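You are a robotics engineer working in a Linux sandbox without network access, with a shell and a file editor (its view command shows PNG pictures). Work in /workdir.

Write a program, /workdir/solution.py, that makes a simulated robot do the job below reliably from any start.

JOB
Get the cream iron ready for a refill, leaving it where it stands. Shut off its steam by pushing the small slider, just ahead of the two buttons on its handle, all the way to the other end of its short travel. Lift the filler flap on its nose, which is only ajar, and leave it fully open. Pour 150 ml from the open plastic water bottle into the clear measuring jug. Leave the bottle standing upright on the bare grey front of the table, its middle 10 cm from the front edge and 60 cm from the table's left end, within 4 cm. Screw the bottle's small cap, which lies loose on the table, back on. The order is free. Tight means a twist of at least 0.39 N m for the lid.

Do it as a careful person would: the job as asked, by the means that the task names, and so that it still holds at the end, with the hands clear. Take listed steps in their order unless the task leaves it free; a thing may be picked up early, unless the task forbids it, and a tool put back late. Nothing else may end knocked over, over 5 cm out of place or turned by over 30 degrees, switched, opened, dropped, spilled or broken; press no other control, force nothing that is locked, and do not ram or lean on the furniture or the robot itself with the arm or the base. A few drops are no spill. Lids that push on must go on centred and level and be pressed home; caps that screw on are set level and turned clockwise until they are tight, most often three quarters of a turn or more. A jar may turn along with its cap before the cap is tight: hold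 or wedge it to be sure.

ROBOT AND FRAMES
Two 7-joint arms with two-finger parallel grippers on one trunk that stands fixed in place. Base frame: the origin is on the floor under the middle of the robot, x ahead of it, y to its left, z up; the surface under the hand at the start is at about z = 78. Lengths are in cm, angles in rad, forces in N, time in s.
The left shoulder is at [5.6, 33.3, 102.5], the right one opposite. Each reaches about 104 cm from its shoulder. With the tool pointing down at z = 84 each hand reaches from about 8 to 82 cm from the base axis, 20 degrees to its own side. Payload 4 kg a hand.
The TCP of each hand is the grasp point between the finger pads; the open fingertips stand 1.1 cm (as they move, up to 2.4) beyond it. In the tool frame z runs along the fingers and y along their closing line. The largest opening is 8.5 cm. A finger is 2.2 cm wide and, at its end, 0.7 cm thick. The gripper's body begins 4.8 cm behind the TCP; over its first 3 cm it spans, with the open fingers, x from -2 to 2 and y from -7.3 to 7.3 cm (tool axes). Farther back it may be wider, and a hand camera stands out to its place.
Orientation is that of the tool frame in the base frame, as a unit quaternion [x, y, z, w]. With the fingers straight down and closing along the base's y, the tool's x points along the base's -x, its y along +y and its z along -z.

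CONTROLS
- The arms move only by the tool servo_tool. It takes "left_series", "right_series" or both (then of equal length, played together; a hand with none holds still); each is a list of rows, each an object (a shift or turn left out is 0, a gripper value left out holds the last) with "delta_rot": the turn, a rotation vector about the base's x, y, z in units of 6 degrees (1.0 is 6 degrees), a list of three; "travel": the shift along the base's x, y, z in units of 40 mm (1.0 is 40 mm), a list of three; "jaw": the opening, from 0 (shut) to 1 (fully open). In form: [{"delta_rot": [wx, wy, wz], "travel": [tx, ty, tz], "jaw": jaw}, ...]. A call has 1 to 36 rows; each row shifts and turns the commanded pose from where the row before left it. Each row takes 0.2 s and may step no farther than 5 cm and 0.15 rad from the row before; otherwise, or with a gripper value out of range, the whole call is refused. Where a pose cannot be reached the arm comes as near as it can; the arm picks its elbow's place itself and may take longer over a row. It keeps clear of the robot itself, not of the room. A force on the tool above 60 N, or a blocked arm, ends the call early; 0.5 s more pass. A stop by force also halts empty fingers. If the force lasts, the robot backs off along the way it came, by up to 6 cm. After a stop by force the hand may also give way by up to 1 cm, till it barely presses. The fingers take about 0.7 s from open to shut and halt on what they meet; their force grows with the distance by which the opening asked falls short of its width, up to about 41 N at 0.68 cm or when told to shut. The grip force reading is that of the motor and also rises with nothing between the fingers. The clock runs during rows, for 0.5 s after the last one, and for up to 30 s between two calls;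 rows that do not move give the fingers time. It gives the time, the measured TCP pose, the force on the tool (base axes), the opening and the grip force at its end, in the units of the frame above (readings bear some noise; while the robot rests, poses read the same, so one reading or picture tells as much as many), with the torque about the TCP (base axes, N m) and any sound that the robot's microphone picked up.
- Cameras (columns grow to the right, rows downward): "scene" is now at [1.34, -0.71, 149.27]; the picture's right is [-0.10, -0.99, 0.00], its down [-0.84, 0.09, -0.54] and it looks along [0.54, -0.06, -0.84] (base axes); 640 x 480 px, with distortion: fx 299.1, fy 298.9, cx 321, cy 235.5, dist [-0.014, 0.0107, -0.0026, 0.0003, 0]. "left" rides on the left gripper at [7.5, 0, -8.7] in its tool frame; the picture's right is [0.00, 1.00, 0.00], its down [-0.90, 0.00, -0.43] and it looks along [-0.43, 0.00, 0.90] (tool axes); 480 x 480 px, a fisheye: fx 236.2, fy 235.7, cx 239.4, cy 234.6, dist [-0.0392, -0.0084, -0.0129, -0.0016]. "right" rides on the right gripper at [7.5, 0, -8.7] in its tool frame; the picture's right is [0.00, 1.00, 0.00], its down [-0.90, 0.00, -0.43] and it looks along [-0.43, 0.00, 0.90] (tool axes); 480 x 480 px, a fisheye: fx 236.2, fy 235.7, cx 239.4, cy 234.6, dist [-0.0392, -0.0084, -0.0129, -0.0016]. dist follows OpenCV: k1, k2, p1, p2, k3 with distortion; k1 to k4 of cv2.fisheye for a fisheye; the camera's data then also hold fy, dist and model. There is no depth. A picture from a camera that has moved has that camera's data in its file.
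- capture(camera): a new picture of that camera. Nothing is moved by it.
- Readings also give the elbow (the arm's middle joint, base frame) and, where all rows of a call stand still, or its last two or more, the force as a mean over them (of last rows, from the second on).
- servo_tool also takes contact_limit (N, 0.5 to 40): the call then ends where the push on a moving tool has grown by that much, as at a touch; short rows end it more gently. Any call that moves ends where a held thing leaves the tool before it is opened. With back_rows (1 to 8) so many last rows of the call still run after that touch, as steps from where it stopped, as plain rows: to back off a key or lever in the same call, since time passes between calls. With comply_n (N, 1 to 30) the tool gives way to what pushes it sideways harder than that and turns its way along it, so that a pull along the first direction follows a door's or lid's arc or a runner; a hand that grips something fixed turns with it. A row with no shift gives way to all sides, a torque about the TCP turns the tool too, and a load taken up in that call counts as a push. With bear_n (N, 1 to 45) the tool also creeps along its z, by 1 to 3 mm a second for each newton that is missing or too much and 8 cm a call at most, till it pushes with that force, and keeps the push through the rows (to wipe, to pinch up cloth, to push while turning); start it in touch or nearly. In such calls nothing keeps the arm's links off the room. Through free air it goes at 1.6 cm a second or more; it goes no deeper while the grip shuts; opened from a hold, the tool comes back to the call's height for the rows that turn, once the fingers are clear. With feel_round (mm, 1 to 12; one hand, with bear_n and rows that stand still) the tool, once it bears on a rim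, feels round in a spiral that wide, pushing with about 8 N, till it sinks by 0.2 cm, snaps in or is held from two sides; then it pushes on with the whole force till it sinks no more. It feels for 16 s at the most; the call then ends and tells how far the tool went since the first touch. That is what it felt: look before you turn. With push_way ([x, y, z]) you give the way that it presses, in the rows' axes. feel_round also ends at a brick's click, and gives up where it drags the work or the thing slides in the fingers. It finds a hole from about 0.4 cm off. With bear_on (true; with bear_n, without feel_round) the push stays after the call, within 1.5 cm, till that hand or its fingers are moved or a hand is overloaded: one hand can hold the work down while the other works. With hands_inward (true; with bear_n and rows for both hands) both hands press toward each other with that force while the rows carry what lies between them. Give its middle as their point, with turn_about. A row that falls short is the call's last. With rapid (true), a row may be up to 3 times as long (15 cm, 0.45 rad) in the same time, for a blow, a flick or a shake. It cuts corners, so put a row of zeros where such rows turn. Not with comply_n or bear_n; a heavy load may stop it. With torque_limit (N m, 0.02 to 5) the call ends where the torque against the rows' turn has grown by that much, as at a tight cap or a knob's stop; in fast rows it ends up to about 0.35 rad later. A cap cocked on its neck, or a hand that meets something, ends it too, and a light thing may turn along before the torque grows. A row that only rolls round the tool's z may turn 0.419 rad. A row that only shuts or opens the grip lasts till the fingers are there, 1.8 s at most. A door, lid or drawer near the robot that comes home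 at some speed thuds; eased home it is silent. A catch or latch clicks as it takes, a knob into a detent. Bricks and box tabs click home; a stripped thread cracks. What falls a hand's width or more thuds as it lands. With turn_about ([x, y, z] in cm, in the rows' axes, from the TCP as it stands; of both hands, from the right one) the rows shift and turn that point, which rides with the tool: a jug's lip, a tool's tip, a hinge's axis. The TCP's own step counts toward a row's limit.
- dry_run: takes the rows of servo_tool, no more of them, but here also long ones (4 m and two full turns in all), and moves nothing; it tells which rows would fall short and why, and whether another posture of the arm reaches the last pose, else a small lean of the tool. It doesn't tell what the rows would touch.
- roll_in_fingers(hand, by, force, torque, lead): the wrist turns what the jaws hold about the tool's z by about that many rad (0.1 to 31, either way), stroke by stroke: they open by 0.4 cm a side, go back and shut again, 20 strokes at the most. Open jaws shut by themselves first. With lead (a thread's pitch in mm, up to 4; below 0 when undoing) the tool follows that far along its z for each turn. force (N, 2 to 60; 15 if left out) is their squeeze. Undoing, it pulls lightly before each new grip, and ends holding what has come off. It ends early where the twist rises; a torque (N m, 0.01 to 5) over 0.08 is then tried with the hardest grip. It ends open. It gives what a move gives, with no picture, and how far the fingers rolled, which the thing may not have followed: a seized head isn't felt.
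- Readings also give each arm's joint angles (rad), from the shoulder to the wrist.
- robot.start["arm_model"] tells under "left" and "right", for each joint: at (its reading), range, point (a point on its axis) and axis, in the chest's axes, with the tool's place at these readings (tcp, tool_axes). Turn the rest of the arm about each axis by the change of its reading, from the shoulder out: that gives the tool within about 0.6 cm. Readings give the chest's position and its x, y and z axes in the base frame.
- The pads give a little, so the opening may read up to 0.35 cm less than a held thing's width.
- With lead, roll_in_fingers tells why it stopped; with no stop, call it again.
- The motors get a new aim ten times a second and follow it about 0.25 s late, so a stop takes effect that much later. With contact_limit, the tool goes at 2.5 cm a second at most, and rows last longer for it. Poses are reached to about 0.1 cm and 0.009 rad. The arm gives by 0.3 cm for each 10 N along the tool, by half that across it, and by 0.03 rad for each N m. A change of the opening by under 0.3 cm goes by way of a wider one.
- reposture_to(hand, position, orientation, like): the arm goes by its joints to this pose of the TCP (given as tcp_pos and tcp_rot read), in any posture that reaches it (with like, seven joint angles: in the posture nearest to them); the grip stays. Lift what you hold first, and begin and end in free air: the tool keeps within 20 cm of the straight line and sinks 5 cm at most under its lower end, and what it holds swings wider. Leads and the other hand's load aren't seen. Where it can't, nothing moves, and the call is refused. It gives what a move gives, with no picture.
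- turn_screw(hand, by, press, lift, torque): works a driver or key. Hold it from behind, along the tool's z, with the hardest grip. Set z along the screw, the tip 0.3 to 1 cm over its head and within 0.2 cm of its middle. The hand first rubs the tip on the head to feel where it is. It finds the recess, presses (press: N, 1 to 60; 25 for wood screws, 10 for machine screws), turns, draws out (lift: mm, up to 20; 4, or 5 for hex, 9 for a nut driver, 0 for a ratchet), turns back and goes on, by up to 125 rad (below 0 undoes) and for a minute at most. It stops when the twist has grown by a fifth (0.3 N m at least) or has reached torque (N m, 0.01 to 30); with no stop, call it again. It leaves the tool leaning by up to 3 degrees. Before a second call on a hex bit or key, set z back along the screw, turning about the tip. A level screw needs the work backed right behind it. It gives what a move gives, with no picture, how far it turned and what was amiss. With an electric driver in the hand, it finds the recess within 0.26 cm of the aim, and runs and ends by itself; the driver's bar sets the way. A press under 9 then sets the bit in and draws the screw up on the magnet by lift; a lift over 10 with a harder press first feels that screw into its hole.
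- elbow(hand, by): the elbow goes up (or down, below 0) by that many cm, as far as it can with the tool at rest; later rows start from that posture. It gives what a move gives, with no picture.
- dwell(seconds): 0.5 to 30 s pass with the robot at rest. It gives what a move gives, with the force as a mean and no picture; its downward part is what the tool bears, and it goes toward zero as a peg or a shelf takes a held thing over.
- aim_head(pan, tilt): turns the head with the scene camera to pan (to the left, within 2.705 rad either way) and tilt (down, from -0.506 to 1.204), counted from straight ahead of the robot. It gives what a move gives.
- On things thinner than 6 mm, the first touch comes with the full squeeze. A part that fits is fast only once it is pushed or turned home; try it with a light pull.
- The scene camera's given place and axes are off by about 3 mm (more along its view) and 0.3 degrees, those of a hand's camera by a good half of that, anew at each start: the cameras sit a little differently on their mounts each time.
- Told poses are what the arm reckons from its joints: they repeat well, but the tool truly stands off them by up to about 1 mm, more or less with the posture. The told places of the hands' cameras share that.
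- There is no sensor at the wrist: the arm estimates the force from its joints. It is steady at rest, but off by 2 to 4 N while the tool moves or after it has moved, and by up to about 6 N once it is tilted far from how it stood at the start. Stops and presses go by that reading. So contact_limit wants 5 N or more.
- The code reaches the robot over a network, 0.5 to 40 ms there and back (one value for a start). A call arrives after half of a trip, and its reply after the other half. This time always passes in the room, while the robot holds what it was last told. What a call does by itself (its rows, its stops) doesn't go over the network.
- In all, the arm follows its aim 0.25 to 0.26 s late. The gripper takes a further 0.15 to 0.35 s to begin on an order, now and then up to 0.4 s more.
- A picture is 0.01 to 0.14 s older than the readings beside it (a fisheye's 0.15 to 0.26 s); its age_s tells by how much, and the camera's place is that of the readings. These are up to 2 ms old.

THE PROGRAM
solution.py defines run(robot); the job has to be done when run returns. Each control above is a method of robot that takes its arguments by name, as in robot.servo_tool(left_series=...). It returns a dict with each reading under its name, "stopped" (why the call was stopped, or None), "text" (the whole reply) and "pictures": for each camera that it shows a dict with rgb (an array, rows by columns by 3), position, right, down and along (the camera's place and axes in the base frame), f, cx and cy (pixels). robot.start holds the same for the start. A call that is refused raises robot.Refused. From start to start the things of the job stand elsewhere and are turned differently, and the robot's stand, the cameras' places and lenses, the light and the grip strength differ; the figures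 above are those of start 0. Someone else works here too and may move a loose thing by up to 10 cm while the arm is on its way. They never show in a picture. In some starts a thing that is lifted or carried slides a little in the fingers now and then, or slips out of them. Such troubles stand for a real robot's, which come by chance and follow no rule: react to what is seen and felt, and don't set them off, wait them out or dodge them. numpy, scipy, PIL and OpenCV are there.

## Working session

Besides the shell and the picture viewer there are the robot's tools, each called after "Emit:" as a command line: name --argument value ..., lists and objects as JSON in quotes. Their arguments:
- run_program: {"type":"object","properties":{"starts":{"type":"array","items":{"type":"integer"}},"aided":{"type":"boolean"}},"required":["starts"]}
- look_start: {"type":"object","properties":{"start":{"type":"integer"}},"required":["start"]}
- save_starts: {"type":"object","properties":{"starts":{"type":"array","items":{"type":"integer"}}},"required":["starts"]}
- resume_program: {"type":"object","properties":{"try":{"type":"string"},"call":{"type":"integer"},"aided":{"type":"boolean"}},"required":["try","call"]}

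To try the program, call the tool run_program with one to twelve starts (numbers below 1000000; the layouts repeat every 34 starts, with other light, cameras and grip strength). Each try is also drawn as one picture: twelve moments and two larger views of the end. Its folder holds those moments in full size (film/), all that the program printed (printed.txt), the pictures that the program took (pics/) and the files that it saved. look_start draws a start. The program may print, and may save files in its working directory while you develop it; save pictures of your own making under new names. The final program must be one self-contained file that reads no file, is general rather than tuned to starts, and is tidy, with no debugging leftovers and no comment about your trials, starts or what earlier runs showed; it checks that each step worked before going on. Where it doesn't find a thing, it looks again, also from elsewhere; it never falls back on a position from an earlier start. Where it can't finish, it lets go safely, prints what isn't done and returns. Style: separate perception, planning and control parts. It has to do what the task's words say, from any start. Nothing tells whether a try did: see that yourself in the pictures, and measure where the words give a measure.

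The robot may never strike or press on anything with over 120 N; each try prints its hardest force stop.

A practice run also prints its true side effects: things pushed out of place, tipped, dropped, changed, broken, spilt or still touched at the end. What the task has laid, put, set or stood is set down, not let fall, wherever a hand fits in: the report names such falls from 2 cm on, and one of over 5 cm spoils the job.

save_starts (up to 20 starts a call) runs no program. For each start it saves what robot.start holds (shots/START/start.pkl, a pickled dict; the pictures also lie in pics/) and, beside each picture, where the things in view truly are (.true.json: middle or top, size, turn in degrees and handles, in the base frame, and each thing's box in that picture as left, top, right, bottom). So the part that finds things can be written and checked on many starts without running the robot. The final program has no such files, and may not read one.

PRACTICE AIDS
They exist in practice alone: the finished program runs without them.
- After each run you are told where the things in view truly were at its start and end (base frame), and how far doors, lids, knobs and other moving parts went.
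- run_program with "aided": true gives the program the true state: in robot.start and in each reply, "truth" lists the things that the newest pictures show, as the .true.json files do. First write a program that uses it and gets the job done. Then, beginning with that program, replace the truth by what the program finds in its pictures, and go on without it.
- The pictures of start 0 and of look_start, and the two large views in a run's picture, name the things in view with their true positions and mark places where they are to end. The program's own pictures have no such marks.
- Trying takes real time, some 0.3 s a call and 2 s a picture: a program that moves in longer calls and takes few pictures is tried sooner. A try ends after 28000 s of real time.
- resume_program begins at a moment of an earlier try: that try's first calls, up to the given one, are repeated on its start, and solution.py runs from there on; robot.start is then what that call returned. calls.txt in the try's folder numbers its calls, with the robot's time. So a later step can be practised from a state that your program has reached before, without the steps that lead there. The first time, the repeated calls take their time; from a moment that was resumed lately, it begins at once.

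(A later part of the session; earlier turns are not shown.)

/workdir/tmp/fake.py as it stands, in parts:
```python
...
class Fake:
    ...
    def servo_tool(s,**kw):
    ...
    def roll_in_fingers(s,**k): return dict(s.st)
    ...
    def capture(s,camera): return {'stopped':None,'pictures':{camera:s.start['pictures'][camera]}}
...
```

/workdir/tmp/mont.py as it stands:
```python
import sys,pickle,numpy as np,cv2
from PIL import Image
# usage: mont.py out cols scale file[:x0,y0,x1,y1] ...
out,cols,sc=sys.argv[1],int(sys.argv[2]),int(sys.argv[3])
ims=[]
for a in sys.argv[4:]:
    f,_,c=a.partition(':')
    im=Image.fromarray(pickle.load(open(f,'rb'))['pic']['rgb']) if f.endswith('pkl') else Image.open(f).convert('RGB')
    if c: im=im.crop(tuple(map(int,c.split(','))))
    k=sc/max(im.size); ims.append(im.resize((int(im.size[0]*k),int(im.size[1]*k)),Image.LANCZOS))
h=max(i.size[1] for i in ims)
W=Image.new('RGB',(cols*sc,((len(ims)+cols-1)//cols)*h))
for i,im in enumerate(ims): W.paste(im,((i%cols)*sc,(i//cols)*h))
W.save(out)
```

```bash
cd /workdir; for d in $(ls runs | tail -2); do ls -l --time-style=+%T runs/$d | awk '{print $6,$7}' | grep -E "solution|film$"; done; cut -c1-330 runs/$(ls runs | tail -2 | head -1)/printed.txt
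```

```text
10:43:26 film
10:35:53 solution.py
10:42:07 film
10:35:54 solution.py
way 1 0.5 right [0.1] 1.117541043330651
posture off [ 0.02 -0.    0.02  0.    0.   -0.   -0.  ]
way 1 0.4 left [-0.09] 1.1560658945909599
posture off [ 0.02 -0.    0.01  0.    0.01 -0.   -0.01]
way 1 0.4 right [0.94] 3.8542452437553956
posture off [ 0.01 -0.    0.02 -0.   -0.01  0.    0.  ]
pre 36.7 [73.74  6.4  94.94] F [ 2.3 -1.2  1.1] M [0.04, 0.28, -0.05] w 0.0 26.1 None
pre [0.8, 20.0, -0.0, -0.0] [76.9, 7.9, 90.1]
push 0 37.6 [73.92  6.52 94.8 ] F [ 0.1 -1.4  0.1] M [0.08, -0.09, -0.11] w 0.0 25.8 None
 [0.8, 20.0, -0.0, -0.0] [76.9, 7.9, 90.1]
push 1 38.5 [74.23  6.64 94.6 ] F [ 0.3 -1.5 -0.1] M [0.11, -0.07, -0.08] w 0.0 25.8 None
 [0.8, 20.0, -0.0, -0.0] [76.9, 7.9, 90.1]
push 2 39.5 [74.44  6.75 94.58] F [-0.7 -1.7  0. ] M [0.23, -0.1, -0.12] w 0.0 21.6 None
 [0.8, 20.0, -0.0, -0.0] [76.9, 7.8, 90.0]
push 3 40.5 [74.66  6.84 94.5 ] F [-0.5 -1.3  0.2] M [0.15, -0.02, -0.29] w 0.0 21.8 None
 [0.57, 19.9, -0.0, -0.0] [76.9, 7.9, 90.0]
push 4 41.4 [74.91  7.02 94.34] F [ 0.2 -1.   0.4] M [0.12, 0.1, -0.24] w 0.0 21.4 None
 [0.25, 19.9, -0.0, -0.0] [76.9, 7.9, 90.0]
push 5 42.4 [75.11  7.1  94.25] F [-0.7 -2.1  1.4] M [0.18, 0.19, -0.14] w 0.0 21.8 None
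 [-0.0, 19.9, -0.0, -0.0] [76.9, 7.9, 90.0]
after [-0.0, 19.8, -0.0, -0.0] [76.9, 7.9, 90.1]
real 109.2278516292572
way 3 0.4 left [0.19 0.  ] 10.158139317277454
posture off [-0.    0.   -0.01  0.    0.02 -0.   -0.01]
flap (8.4, -44) 63.4 [82.71 12.28 83.81] F [3.  3.1 3.9] M [0.29, 0.17, -0.63] w 0.0 25.9 None
 [-0.0, 19.8, -0.0, -0.0] [76.9, 7.9, 90.1]
flap (6.16, -42) 65.3 [81.39 11.73 85.58] F [4.  2.3 2.8] M [0.31, 0.21, -0.62] w 0.0 26.3 None
 [-0.0, 19.8, -0.0, -0.0] [76.9, 7.9, 90.1]
flap (5.2, -28) 67.0 [81.31 11.72 87.24] F [2.9 2.  3.2] M [0.42, 0.04, -0.57] w 0.0 26.0 None
 [-0.0, 28.0, -0.0, -0.0] [76.9, 7.9, 90.1]
flap (4.6, -10) 68.8 [81.32 11.62 88.86] F [3.3 2.1 2.8] M [0.39, 0.19, -0.53] w 0.0 25.4 None
 [-0.0, 46.8, -0.0, -0.0] [76.9, 7.9, 90.1]
flap (4.5, 10) 70.5 [81.26 11.66 90.44] F [3.  2.1 2.2] M [0.34, 0.05, -0.43] w 0.0 26.0 None
 [-0.0, 63.0, -0.0, -0.0] [76.9, 7.9, 90.1]
flap (4.5, 30) 72.3 [80.74 11.42 91.93] F [5.3 2.9 3.2] M [0.4, 0.15, -0.86] w 0.0 25.7 None
 [-0.0, 82.4, -0.0, -0.0] [76.9, 7.9, 90.1]
flap (4.5, 40) 73.6 [80.38 11.18 92.55] F [3.8 2.9 2.6] M [0.35, 0.02, -0.62] w 0.0 26.0 None
 [-0.0, 91.4, -0.0, -0.0] [76.9, 7.9, 90.1]
flap (4.5, 44) 74.6 [80.13 11.13 92.81] F [3.3 2.7 2.6] M [0.24, 0.09, -0.59] w 0.0 25.2 None
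 [-0.0, 96.9, -0.0, -0.0] [76.9, 7.9, 90.1]
flap (4.5, 47) 75.5 [80.04 11.04 92.92] F [3.1 2.4 2.1] M [0.22, 0.05, -0.51] w 0.0 25.8 None
 [-0.0, 99.4, -0.0, -0.0] [76.9, 7.9, 90.1]
flap (4.5, 50) 76.5 [79.93 11.04 93.03] F [5.1 2.2 1.9] M [0.45, 0.09, -0.4] w 0.0 25.8 None
 [-0.0, 100.0, -0.0, -0.0] [76.9, 7.8, 90.1]
flap (4.5, 53) 77.4 [79.69 10.88 93.31] F [ 6.4  3.7 -0.9] M [0.22, 0.01, -0.49] w 0.0 26.3 None
 [-0.0, 100.0, -0.0, -0.0] [76.6, 7.6, 90.2]
end [-0.0, 100.0, -0.0, -0.0] [76.7, 7.7, 90.1]
way 1 0.5 left [-0.1] 1.3036591165654785
posture off [ 0.03  0.    0.02  0.    0.01 -0.   -0.01]
real 210.0249080657959
way 1 0.4 right [0.65 0.43] 9.533003245927528
posture off [-0.01  0.   -0.02 -0.01  0.02  0.01 -0.01]
True
touch 102.4 [33.99 27.   80.12] F [ 1.7 -0.8  1.8] M [0.09, 0.27, 0.01] w 5.02 0.3 stopped in row 10 (right hand): the force on the tool changed by as much as was asked; the commanded pose now lies on the row's line, as far along as the tool got
grip cap 104.6 [33.95 27.01 80.42] F [ 0.   0.3 -0.5] M [0.03, 0.15, -0.04] w 3.14 31.5 None
{'name': 'lid', 'centre': [27.4, -2.0, 103.2], 'size': [3.2, 3.2, 1.3], 'yaw': -103.0, 'tilt': 0, 'foot_top_z': [102.5, 103.8]}
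way 1 0.4 left [-2.34] 1.3757461339251764
posture off [-0.    0.01 -0.01  0.    0.01 -0.   -0.  ]
hold 123.9 [27.47 -1.94 88.08] F [0.8 4.2 1.4] M [0.19, -0.04, 0.47] w 6.04 31.6 None
{'name': 'water bottle', 'centre': [27.3, -2.0, 88.7], 'size': [6.4, 6.4, 21.3], 'yaw': -129.0, 'tilt': 0, 'foot_top_z': [78.0, 99.3]}
{'name': 'lid', 'centre': [27.5, -2.0, 100.8], 'size': [3.2, 3.2, 1.3], 'yaw': -103.0, 'tilt': 0, 'foot_top_z': [100.1, 101.4]}
True
on neck 128.1 [ 27.43  -1.99 101.71] F [1.5 1.  2.2] M [-0.14, 0.09, -0.04] w 3.14 31.7 stopped in row 7 (right hand): the force on the tool changed by as much as was asked; the commanded pose now lies on the row's line, as far along as the tool got
{'name': 'lid', 'centre': [27.4, -1.9, 100.0], 'size': [3.2, 3.2, 1.3], 'yaw': -103.0, 'tilt': 0, 'foot_top_z': [99.3, 100.6]}
['clock: 161.1', 'fingers rolled: 6.004', 'strokes: 4']
roll 161.1 [ 27.43  -2.02 101.42] F [ 0.7 -0.7 -0.5] M [0.22, 0.0, -0.16] w 4.72 0.0 None
{'name': 'lid', 'centre': [27.3, -2.0, 99.1], 'size': [3.2, 3.2, 1.3], 'yaw': -87.0, 'tilt': 0, 'foot_top_z': [98.4, 99.7]} {'name': 'water bottle', 'centre': [27.3, -2.0, 88.7], 'size': [6.4, 6.4, 21.3], 'yaw': -129.0, 'tilt': 0, 'foot_top_z': [78.0, 99.3]}
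['clock: 175.6', 'fingers rolled: 0.716', 'strokes: 2', 'stopped: the twist at the wrist rose to the torque asked for']
roll 175.6 [ 27.46  -1.91 101.4 ] F [1.  0.7 0.3] M [-0.1, 0.2, -0.09] w 4.75 0.0 the twist at the wrist rose to the torque asked for
{'name': 'lid', 'centre': [27.3, -2.0, 99.0], 'size': [3.2, 3.2, 1.3], 'yaw': -138.0, 'tilt': 0, 'foot_top_z': [98.4, 99.7]} {'name': 'water bottle', 'centre': [27.3, -2.0, 88.7], 'size': [6.4, 6.4, 21.3], 'yaw': -129.0, 'tilt': 0, 'foot_top_z': [78.0, 99.3]}
real 435.3348078727722
```

```bash
cd /workdir
D=runs/008_start4; E=runs/008_start1; python3 tmp/mont.py tmp/a.png 4 380 $D/h3.pkl $D/h4.pkl:140,0,340,200 $D/h50.pkl:140,0,340,200 $D/c5.pkl:150,190,330,370 $E/h3.pkl:140,0,340,200 $E/h4.pkl:140,0,340,200 $E/h6.pkl:140,0,340,200 $E/c4.pkl:150,190,330,370 $D/pl.pkl $D/pr.pkl $D/s0.pkl $D/f20.pkl
```

```text
(no output)
```

View /workdir/tmp/a.png

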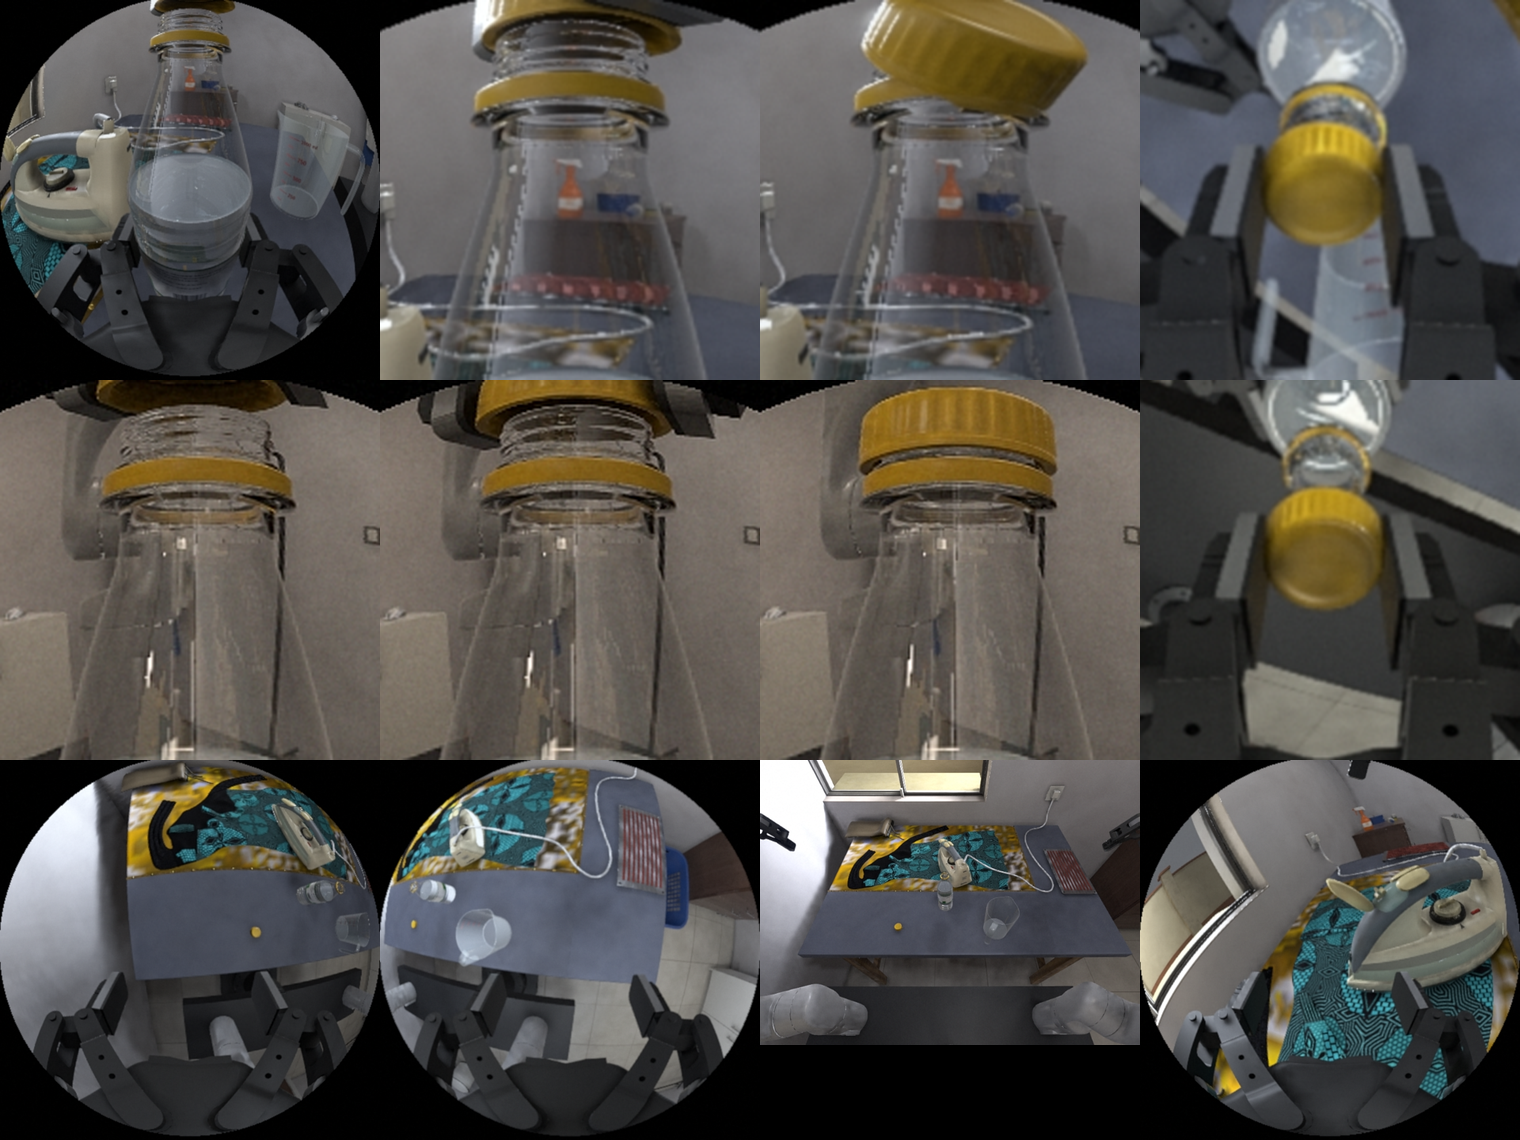

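```bash
cd /workdir; tail -16 runs/008_start4/calls.txt | tr '\n' ';'; cat > exp/e6.py <<'E'
def run(robot):
    print([k for k in robot.start])
    def tell(r):
        print([l for l in r['text'].split('\n') if not l.startswith(('left_','right_','chest','head'))], r['right_tcp_pos'], r['right_ft_force'], r['right_moment'], r['right_grip_width'])
        t=robot.capture(camera='left')['truth']; print('   ',[(x['centre'],x['yaw'],x['tilt'],x['foot_top_z']) for x in t if x['name'] in('lid','water bottle')])
    tell(robot.servo_tool(right_series=[{'travel':[0.1/4,0.1/4,-0.4/4]}]))
    tell(robot.servo_tool(right_series=[{}]*3,bear_n=8,feel_round=5))
    r=robot.servo_tool(right_series=[{'delta_rot':[0,0,-2.0]}]*10,bear_n=8,torque_limit=0.3); tell(r)
    for k in range(3):
        r=robot.roll_in_fingers(hand='right',by=8.0,force=20,torque=0.6,lead=2.7); tell(r)
        if r['stopped']: break
    tell(robot.servo_tool(right_series=[{'jaw':0}]))
    for k in range(4): tell(robot.servo_tool(right_series=[{'delta_rot':[0,0,-0.1]}]*2))
    tell(robot.servo_tool(right_series=[{'jaw':0.6}]))
E
cp exp/e6.py solution.py
```

```text
95 125.9 s servo_tool;96 125.9 s capture;97 126.0 s capture;98 128.1 s servo_tool;99 128.2 s capture;100 128.2 s capture;101 130.2 s servo_tool;102 130.3 s capture;103 154.2 s roll_in_fingers;104 154.2 s capture;105 155.8 s servo_tool;106 155.8 s capture;107 155.9 s capture;108 157.2 s servo_tool;109 159.2 s servo_tool;110 159.2 s capture;
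```

Emit:
resume_program --try "008_start4" --call 98 --aided true

```text
start 4: the program ran to its end; ended at 174 s after 20 calls; force stops 0; side effects: water bottle is still touched; picture: runs/009_start4/film.png
truly, at the start (base frame, cm): iron's filler flap middle [84.1, 3.9, 88.7], turned to 20.0 degrees (shut 0.0, open 100.0); water bottle middle [50.4, 2.0, 88.6], turned 81.0 degrees; measuring jug middle [37.3, -18.5, 85.2], turned 147.0 degrees; bare front of the table top [42.0, -6.0, 78.0], turned -90.0 degrees; iron's heat dial middle [72.7, -1.5, 85.3], turned to 0.0 degrees (shut 0.0, open 270.0); iron's steam burst button middle [76.8, 1.5, 91.7], slid to -0.0 (shut 0.0, open 0.3); iron's spray button middle [77.6, -0.3, 91.7], slid to -0.0 (shut 0.0, open 0.3); steam iron middle [75.0, -0.5, 85.1], turned 26.0 degrees; lid middle [39.0, 22.0, 78.6], turned -90.0 degrees
truly, at the end (base frame, cm): iron's steam slider middle [80.6, 2.2, 91.2], slid to -0.0 (shut 0.0, open 0.8); iron's filler flap middle [83.3, 3.5, 92.2], turned to 100.0 degrees (shut 0.0, open 100.0); water bottle middle [50.5, 1.9, 88.7], turned 82.0 degrees; measuring jug middle [37.3, -18.5, 85.2], turned 147.0 degrees; bare front of the table top [42.0, -6.0, 78.0], turned -90.0 degrees; lid middle [50.5, 1.9, 99.0], turned -12.0 degrees; iron's heat dial middle [72.6, -1.6, 85.3], turned to 0.0 degrees (shut 0.0, open 270.0); steam iron middle [74.8, -0.6, 85.1], turned 25.0 degrees; iron's steam burst button middle [76.6, 1.5, 91.7], slid to -0.0 (shut 0.0, open 0.3); iron's spray button middle [77.4, -0.4, 91.7], slid to -0.0 (shut 0.0, open 0.3); teal print dress middle [82.5, 13.6, 78.2], its own corners [[60.2, 49.4, 78.0], [59.5, -28.6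, 78.0], [109.1, -28.4, 78.0], [89.5, 47.5, 78.0]], 100% lying open; dress's near shoulder ruffle middle [71.1, 32.9, 78.7], its own corners [[63.4, 36.0, 78.4], [67.8, 31.4, 78.2], [76.8, 28.2, 78.2], [72.9, 35.5, 78.4]], 100% lying open; dress's far shoulder ruffle middle [86.1, 20.2, 78.8], its own corners [[81.8, 34.1, 78.4], [79.6, 21.4, 78.2], [97.4, 7.6, 78.5], [84.4, 33.7, 78.7]], 100% lying open; dress's turned-over shoulder flap middle [64.0, 40.7, 78.5], its own corners [[61.6, 42.9, 78.5], [62.6, 38.0, 78.4], [66.3, 38.2, 78.2], [64.8, 43.9, 78.2]], 100% lying open
truly, parts that move: iron's filler flap turns from 0 (shut) to 100 (open) degrees: 20 at the start, 19.8 to 100 on the way, 100 at the end; iron's heat dial turns from 0 (shut) to 270 (open) degrees: 0 at the start, 0 to 0 on the way, 0 at the end; iron's steam burst button slides from 0 (shut) to 3 (open) mm: -0 at the start, -0 to -0 on the way, -0 at the end; iron's spray button slides from 0 (shut) to 3 (open) mm: -0 at the start, -0 to -0 on the way, -0 at the end; iron's steam slider slides from 0 (shut) to 8 (open) mm: -0 at the start, -0 to -0 on the way, -0 at the end
 1.9, 88.6], 82.0, 0, [78.0, 99.3]), ([50.4, 2.2, 100.3], -103.0, 0, [99.6, 100.9])]
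['clock: 136.9', "right joints allow a turn about the tool's z of: [3.665, -3.316]", 'the right tool went since the first touch: [0.12, -0.43, -0.62]', 'stopped in row 3 (right hand): it sank and bears again, or is held from two sides; the commanded pose is now the measured one'] [50.63, 1.73, 101.13] [0.7, 1.7, 0.4] [-0.21, 0.06, 0.18] 3.08
    [([50.5, 1.8, 88.7], 82.0, 0, [78.0, 99.4]), ([50.5, 1.8, 99.3], -103.0, 1, [98.6, 100.0])]
['clock: 140.6', "right joints allow a turn about the tool's z of: [1.571, -5.411]"] [50.59, 1.77, 101.01] [-2.8, 0.1, 6.9] [0.29, 0.28, 0.12] 3.08
    [([50.5, 1.9, 88.7], 81.0, 0, [78.0, 99.3]), ([50.5, 1.9, 99.2], 137.0, 0, [98.5, 99.8])]
['clock: 167.1', 'fingers rolled: 2.478', 'strokes: 3', 'stopped: the twist at the wrist rose to the torque asked for'] [50.46, 1.78, 100.87] [0.4, 0.6, -0.6] [-0.13, 0.05, -0.03] 4.64
    [([50.5, 1.8, 88.7], 82.0, 0, [78.0, 99.3]), ([50.5, 1.8, 99.0], -13.0, 0, [98.4, 99.7])]
['clock: 168.5', "right joints allow a turn about the tool's z of: [3.142, -3.84]"] [50.46, 1.79, 100.87] [-0.6, 0.7, 0.1] [-0.14, -0.09, 0.0] 3.16
    [([50.5, 1.8, 88.7], 82.0, 0, [78.0, 99.3]), ([50.5, 1.8, 99.0], -13.0, 0, [98.3, 99.7])]
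['clock: 169.5', "right joints allow a turn about the tool's z of: [3.142, -3.84]"] [50.45, 1.79, 100.87] [-0.1, 0.0, 0.6] [-0.07, -0.03, 0.23] 3.16
    [([50.5, 1.8, 88.7], 81.0, 0, [78.0, 99.3]), ([50.5, 1.8, 99.0], -13.0, 0, [98.3, 99.7])]
['clock: 170.5', "right joints allow a turn about the tool's z of: [2.967, -3.84]"] [50.43, 1.78, 100.87] [-0.3, 0.0, -0.3] [-0.13, 0.1, 0.61] 3.16
    [([50.4, 1.8, 88.7], 81.0, 0, [78.0, 99.3]), ([50.5, 1.8, 99.0], -14.0, 0, [98.3, 99.7])]
['clock: 171.4', "right joints allow a turn about the tool's z of: [2.967, -3.84]"] [50.38, 1.79, 100.84] [-0.1, 0.2, -0.1] [-0.15, 0.09, 0.77] 3.16
    [([50.4, 1.8, 88.7], 80.0, 0, [78.0, 99.3]), ([50.4, 1.8, 99.0], -14.0, 0, [98.3, 99.7])]
['clock: 172.4', "right joints allow a turn about the tool's z of: [2.967, -3.84]"] [50.42, 1.83, 100.85] [-1.1, -1.3, 1.8] [-0.01, 0.25, 0.88] 3.16
    [([50.4, 1.8, 88.7], 80.0, 0, [78.0, 99.3]), ([50.4, 1.8, 99.0], -15.0, 0, [98.3, 99.7])]
['clock: 173.6', "right joints allow a turn about the tool's z of: [2.967, -3.84]"] [50.46, 1.82, 100.86] [-0.3, 0.1, 0.2] [0.02, 0.18, 0.04] 5.16
    [([50.5, 1.9, 88.7], 82.0, 0, [78.0, 99.3]), ([50.5, 1.9, 99.0], -12.0, 0, [98.3, 99.7])]
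```

```bash
cd /workdir; cut -c1-400 runs/$(ls runs | tail -1)/printed.txt | head -8
```

```text
['stopped', 'text', 'clock', 'left_tcp_pos', 'left_tcp_rot', 'left_ft_force', 'left_moment', 'left_grip_width', 'left_gripper_force', 'left_joint angles', 'left_elbow', 'right_tcp_pos', 'right_tcp_rot', 'right_ft_force', 'right_moment', 'right_grip_width', 'right_gripper_force', 'right_joint angles', 'right_elbow', "right joints allow a turn about the tool's z of", 'chest position', 'chest axes', 
['clock: 128.9', "right joints allow a turn about the tool's z of: [3.491, -3.316]"] [50.53, 2.17, 102.1] [1.1, 0.7, 0.5] [-0.13, 0.11, -0.07] 3.08
    [([50.5, 1.9, 88.6], 82.0, 0, [78.0, 99.3]), ([50.4, 2.2, 100.3], -103.0, 0, [99.6, 100.9])]
['clock: 136.9', "right joints allow a turn about the tool's z of: [3.665, -3.316]", 'the right tool went since the first touch: [0.12, -0.43, -0.62]', 'stopped in row 3 (right hand): it sank and bears again, or is held from two sides; the commanded pose is now the measured one'] [50.63, 1.73, 101.13] [0.7, 1.7, 0.4] [-0.21, 0.06, 0.18] 3.08
    [([50.5, 1.8, 88.7], 82.0, 0, [78.0, 99.4]), ([50.5, 1.8, 99.3], -103.0, 1, [98.6, 100.0])]
['clock: 140.6', "right joints allow a turn about the tool's z of: [1.571, -5.411]"] [50.59, 1.77, 101.01] [-2.8, 0.1, 6.9] [0.29, 0.28, 0.12] 3.08
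    [([50.5, 1.9, 88.7], 81.0, 0, [78.0, 99.3]), ([50.5, 1.9, 99.2], 137.0, 0, [98.5, 99.8])]
['clock: 167.1', 'fingers rolled: 2.478', 'strokes: 3', 'stopped: the twist at the wrist rose to the torque asked for'] [50.46, 1.78, 100.87] [0.4, 0.6, -0.6] [-0.13, 0.05, -0.03] 4.64
```

```bash
cd /workdir && ls -la . src exp tmp && cat src/a_head.py
```

```text
.:
total 44
drwxr-xr-x  9 agent agent 4096 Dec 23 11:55 .
drwxr-xr-x 22 root  root  4096 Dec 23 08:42 ..
drwxr-xr-x  2 agent agent 4096 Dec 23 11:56 exp
drwxr-xr-x  2 agent agent 4096 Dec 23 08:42 pics
drwxr-xr-x 10 agent agent 4096 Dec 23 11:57 runs
drwxr-xr-x 42 agent agent 4096 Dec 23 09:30 shots
-rw-r--r--  1 agent agent 1008 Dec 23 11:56 solution.py
drwxr-xr-x  2 agent agent 4096 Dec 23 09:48 src
drwxr-xr-x  3 agent agent 4096 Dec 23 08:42 start0
drwxr-xr-x  2 agent agent 4096 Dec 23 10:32 tmp

exp:
total 52
drwxr-xr-x 2 agent agent 4096 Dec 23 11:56 .
drwxr-xr-x 9 agent agent 4096 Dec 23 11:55 ..
-rw-r--r-- 1 agent agent 2672 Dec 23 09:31 base.py
-rw-r--r-- 1 agent agent 1481 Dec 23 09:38 cam.py
-rw-r--r-- 1 agent agent  983 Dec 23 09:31 e1.py
-rw-r--r-- 1 agent agent 1295 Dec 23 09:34 e2.py
-rw-r--r-- 1 agent agent 1543 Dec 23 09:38 e3.py
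-rw-r--r-- 1 agent agent 2567 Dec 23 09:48 e4.py
-rw-r--r-- 1 agent agent 4458 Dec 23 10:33 e5.py
-rw-r--r-- 1 agent agent 1008 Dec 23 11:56 e6.py
-rw-r--r-- 1 agent agent 2853 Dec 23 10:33 hard.py
-rw-r--r-- 1 agent agent 2033 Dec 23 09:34 kin.py

src:
total 32
drwxr-xr-x 2 agent agent  4096 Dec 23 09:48 .
drwxr-xr-x 9 agent agent  4096 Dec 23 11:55 ..
-rw-r--r-- 1 agent agent  2249 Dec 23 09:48 a_head.py
-rw-r--r-- 1 agent agent 11952 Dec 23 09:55 c_plan.py
-rw-r--r-- 1 agent agent  4438 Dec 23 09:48 e_control.py

tmp:
total 11684
drwxr-xr-x 2 agent agent    4096 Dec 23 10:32 .
drwxr-xr-x 9 agent agent    4096 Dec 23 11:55 ..
-rw-r--r-- 1 agent agent 1881800 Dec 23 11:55 a.png
-rw-r--r-- 1 agent agent 1290698 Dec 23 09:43 b.png
-rw-r--r-- 1 agent agent     256 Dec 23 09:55 dbg.py
-rw-r--r-- 1 agent agent    2119 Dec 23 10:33 fake.py
-rw-r--r-- 1 agent agent     363 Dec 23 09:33 k1.py
-rw-r--r-- 1 agent agent     539 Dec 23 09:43 k2.py
-rw-r--r-- 1 agent agent 1796664 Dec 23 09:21 m0.png
-rw-r--r-- 1 agent agent 1682044 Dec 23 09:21 m1.png
-rw-r--r-- 1 agent agent 1778686 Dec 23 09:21 m2.png
-rw-r--r-- 1 agent agent 1618013 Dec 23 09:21 m3.png
-rw-r--r-- 1 agent agent 1854813 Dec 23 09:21 m4.png
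-rw-r--r-- 1 agent agent     659 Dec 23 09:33 mont.py
-rw-r--r-- 1 agent agent     914 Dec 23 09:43 r1.py
-rw-r--r-- 1 agent agent     659 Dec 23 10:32 r2.py
-rw-r--r-- 1 agent agent     925 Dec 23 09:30 tab.py
-rw-r--r-- 1 agent agent    1466 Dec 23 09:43 u.py
"""Gets the iron ready for a refill: pours the water, stands and caps the bottle,
shuts the steam slider and opens the filler flap.

Lengths are in cm and angles in rad, in the robot's base frame unless noted.
The parts are: geometry helpers, perception, planning, control, and the job itself.
"""
from dataclasses import dataclass, field

import cv2
import numpy as np
from scipy import ndimage, optimize
from scipy.spatial.transform import Rotation

deg = np.radians
UP = np.array([0.0, 0.0, 1.0])
HANDS = ("left", "right")
OTHER = {"left": "right", "right": "left"}


class StepFailed(Exception):
    """A step could not be done, or its check came out wrong."""


# ======================================================================================
# Geometry helpers (all of them take stacks of values as well as single ones)
# ======================================================================================

def vec(*parts):
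    return np.stack(np.broadcast_arrays(*parts), axis=-1).astype(float)


def norm(v):
    return np.linalg.norm(v, axis=-1)


def unit(v):
    return v / np.maximum(norm(v), 1e-9)[..., None]


def scaled(amount, v):
    return np.asarray(amount, float)[..., None] * v


def flat(v):
    return v * np.array([1.0, 1.0, 0.0])


def bearing(angle):
    return vec(np.cos(angle), np.sin(angle), 0.0)


def heading_of(v):
    return np.arctan2(v[..., 1], v[..., 0])


def wrap(angle):
    return (angle + np.pi) % (2 * np.pi) - np.pi


def rotation(rotvec):
    return Rotation.from_rotvec(np.array(rotvec, float)).as_matrix()


def turn_between(start, end):
    return Rotation.from_matrix(end @ np.swapaxes(start, -1, -2)).as_rotvec()


def apply(rot, v):
    return (rot @ np.asarray(v, float)[..., None])[..., 0]


def tool_frame(heading, pitch, roll=0.0):
    """Fingers toward `heading`, `pitch` below level; at roll 0 the camera is on top."""
    along = scaled(np.cos(pitch), bearing(heading)) - scaled(np.sin(pitch), UP)
    top = scaled(np.sin(pitch), bearing(heading)) + scaled(np.cos(pitch), UP)
    return np.stack([top, np.cross(along, top), along], axis=-1) @ rotation(scaled(roll, UP))


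def circle(centre, radius, angles):
    return np.asarray(centre)[..., None, :] + radius * bearing(angles)
```

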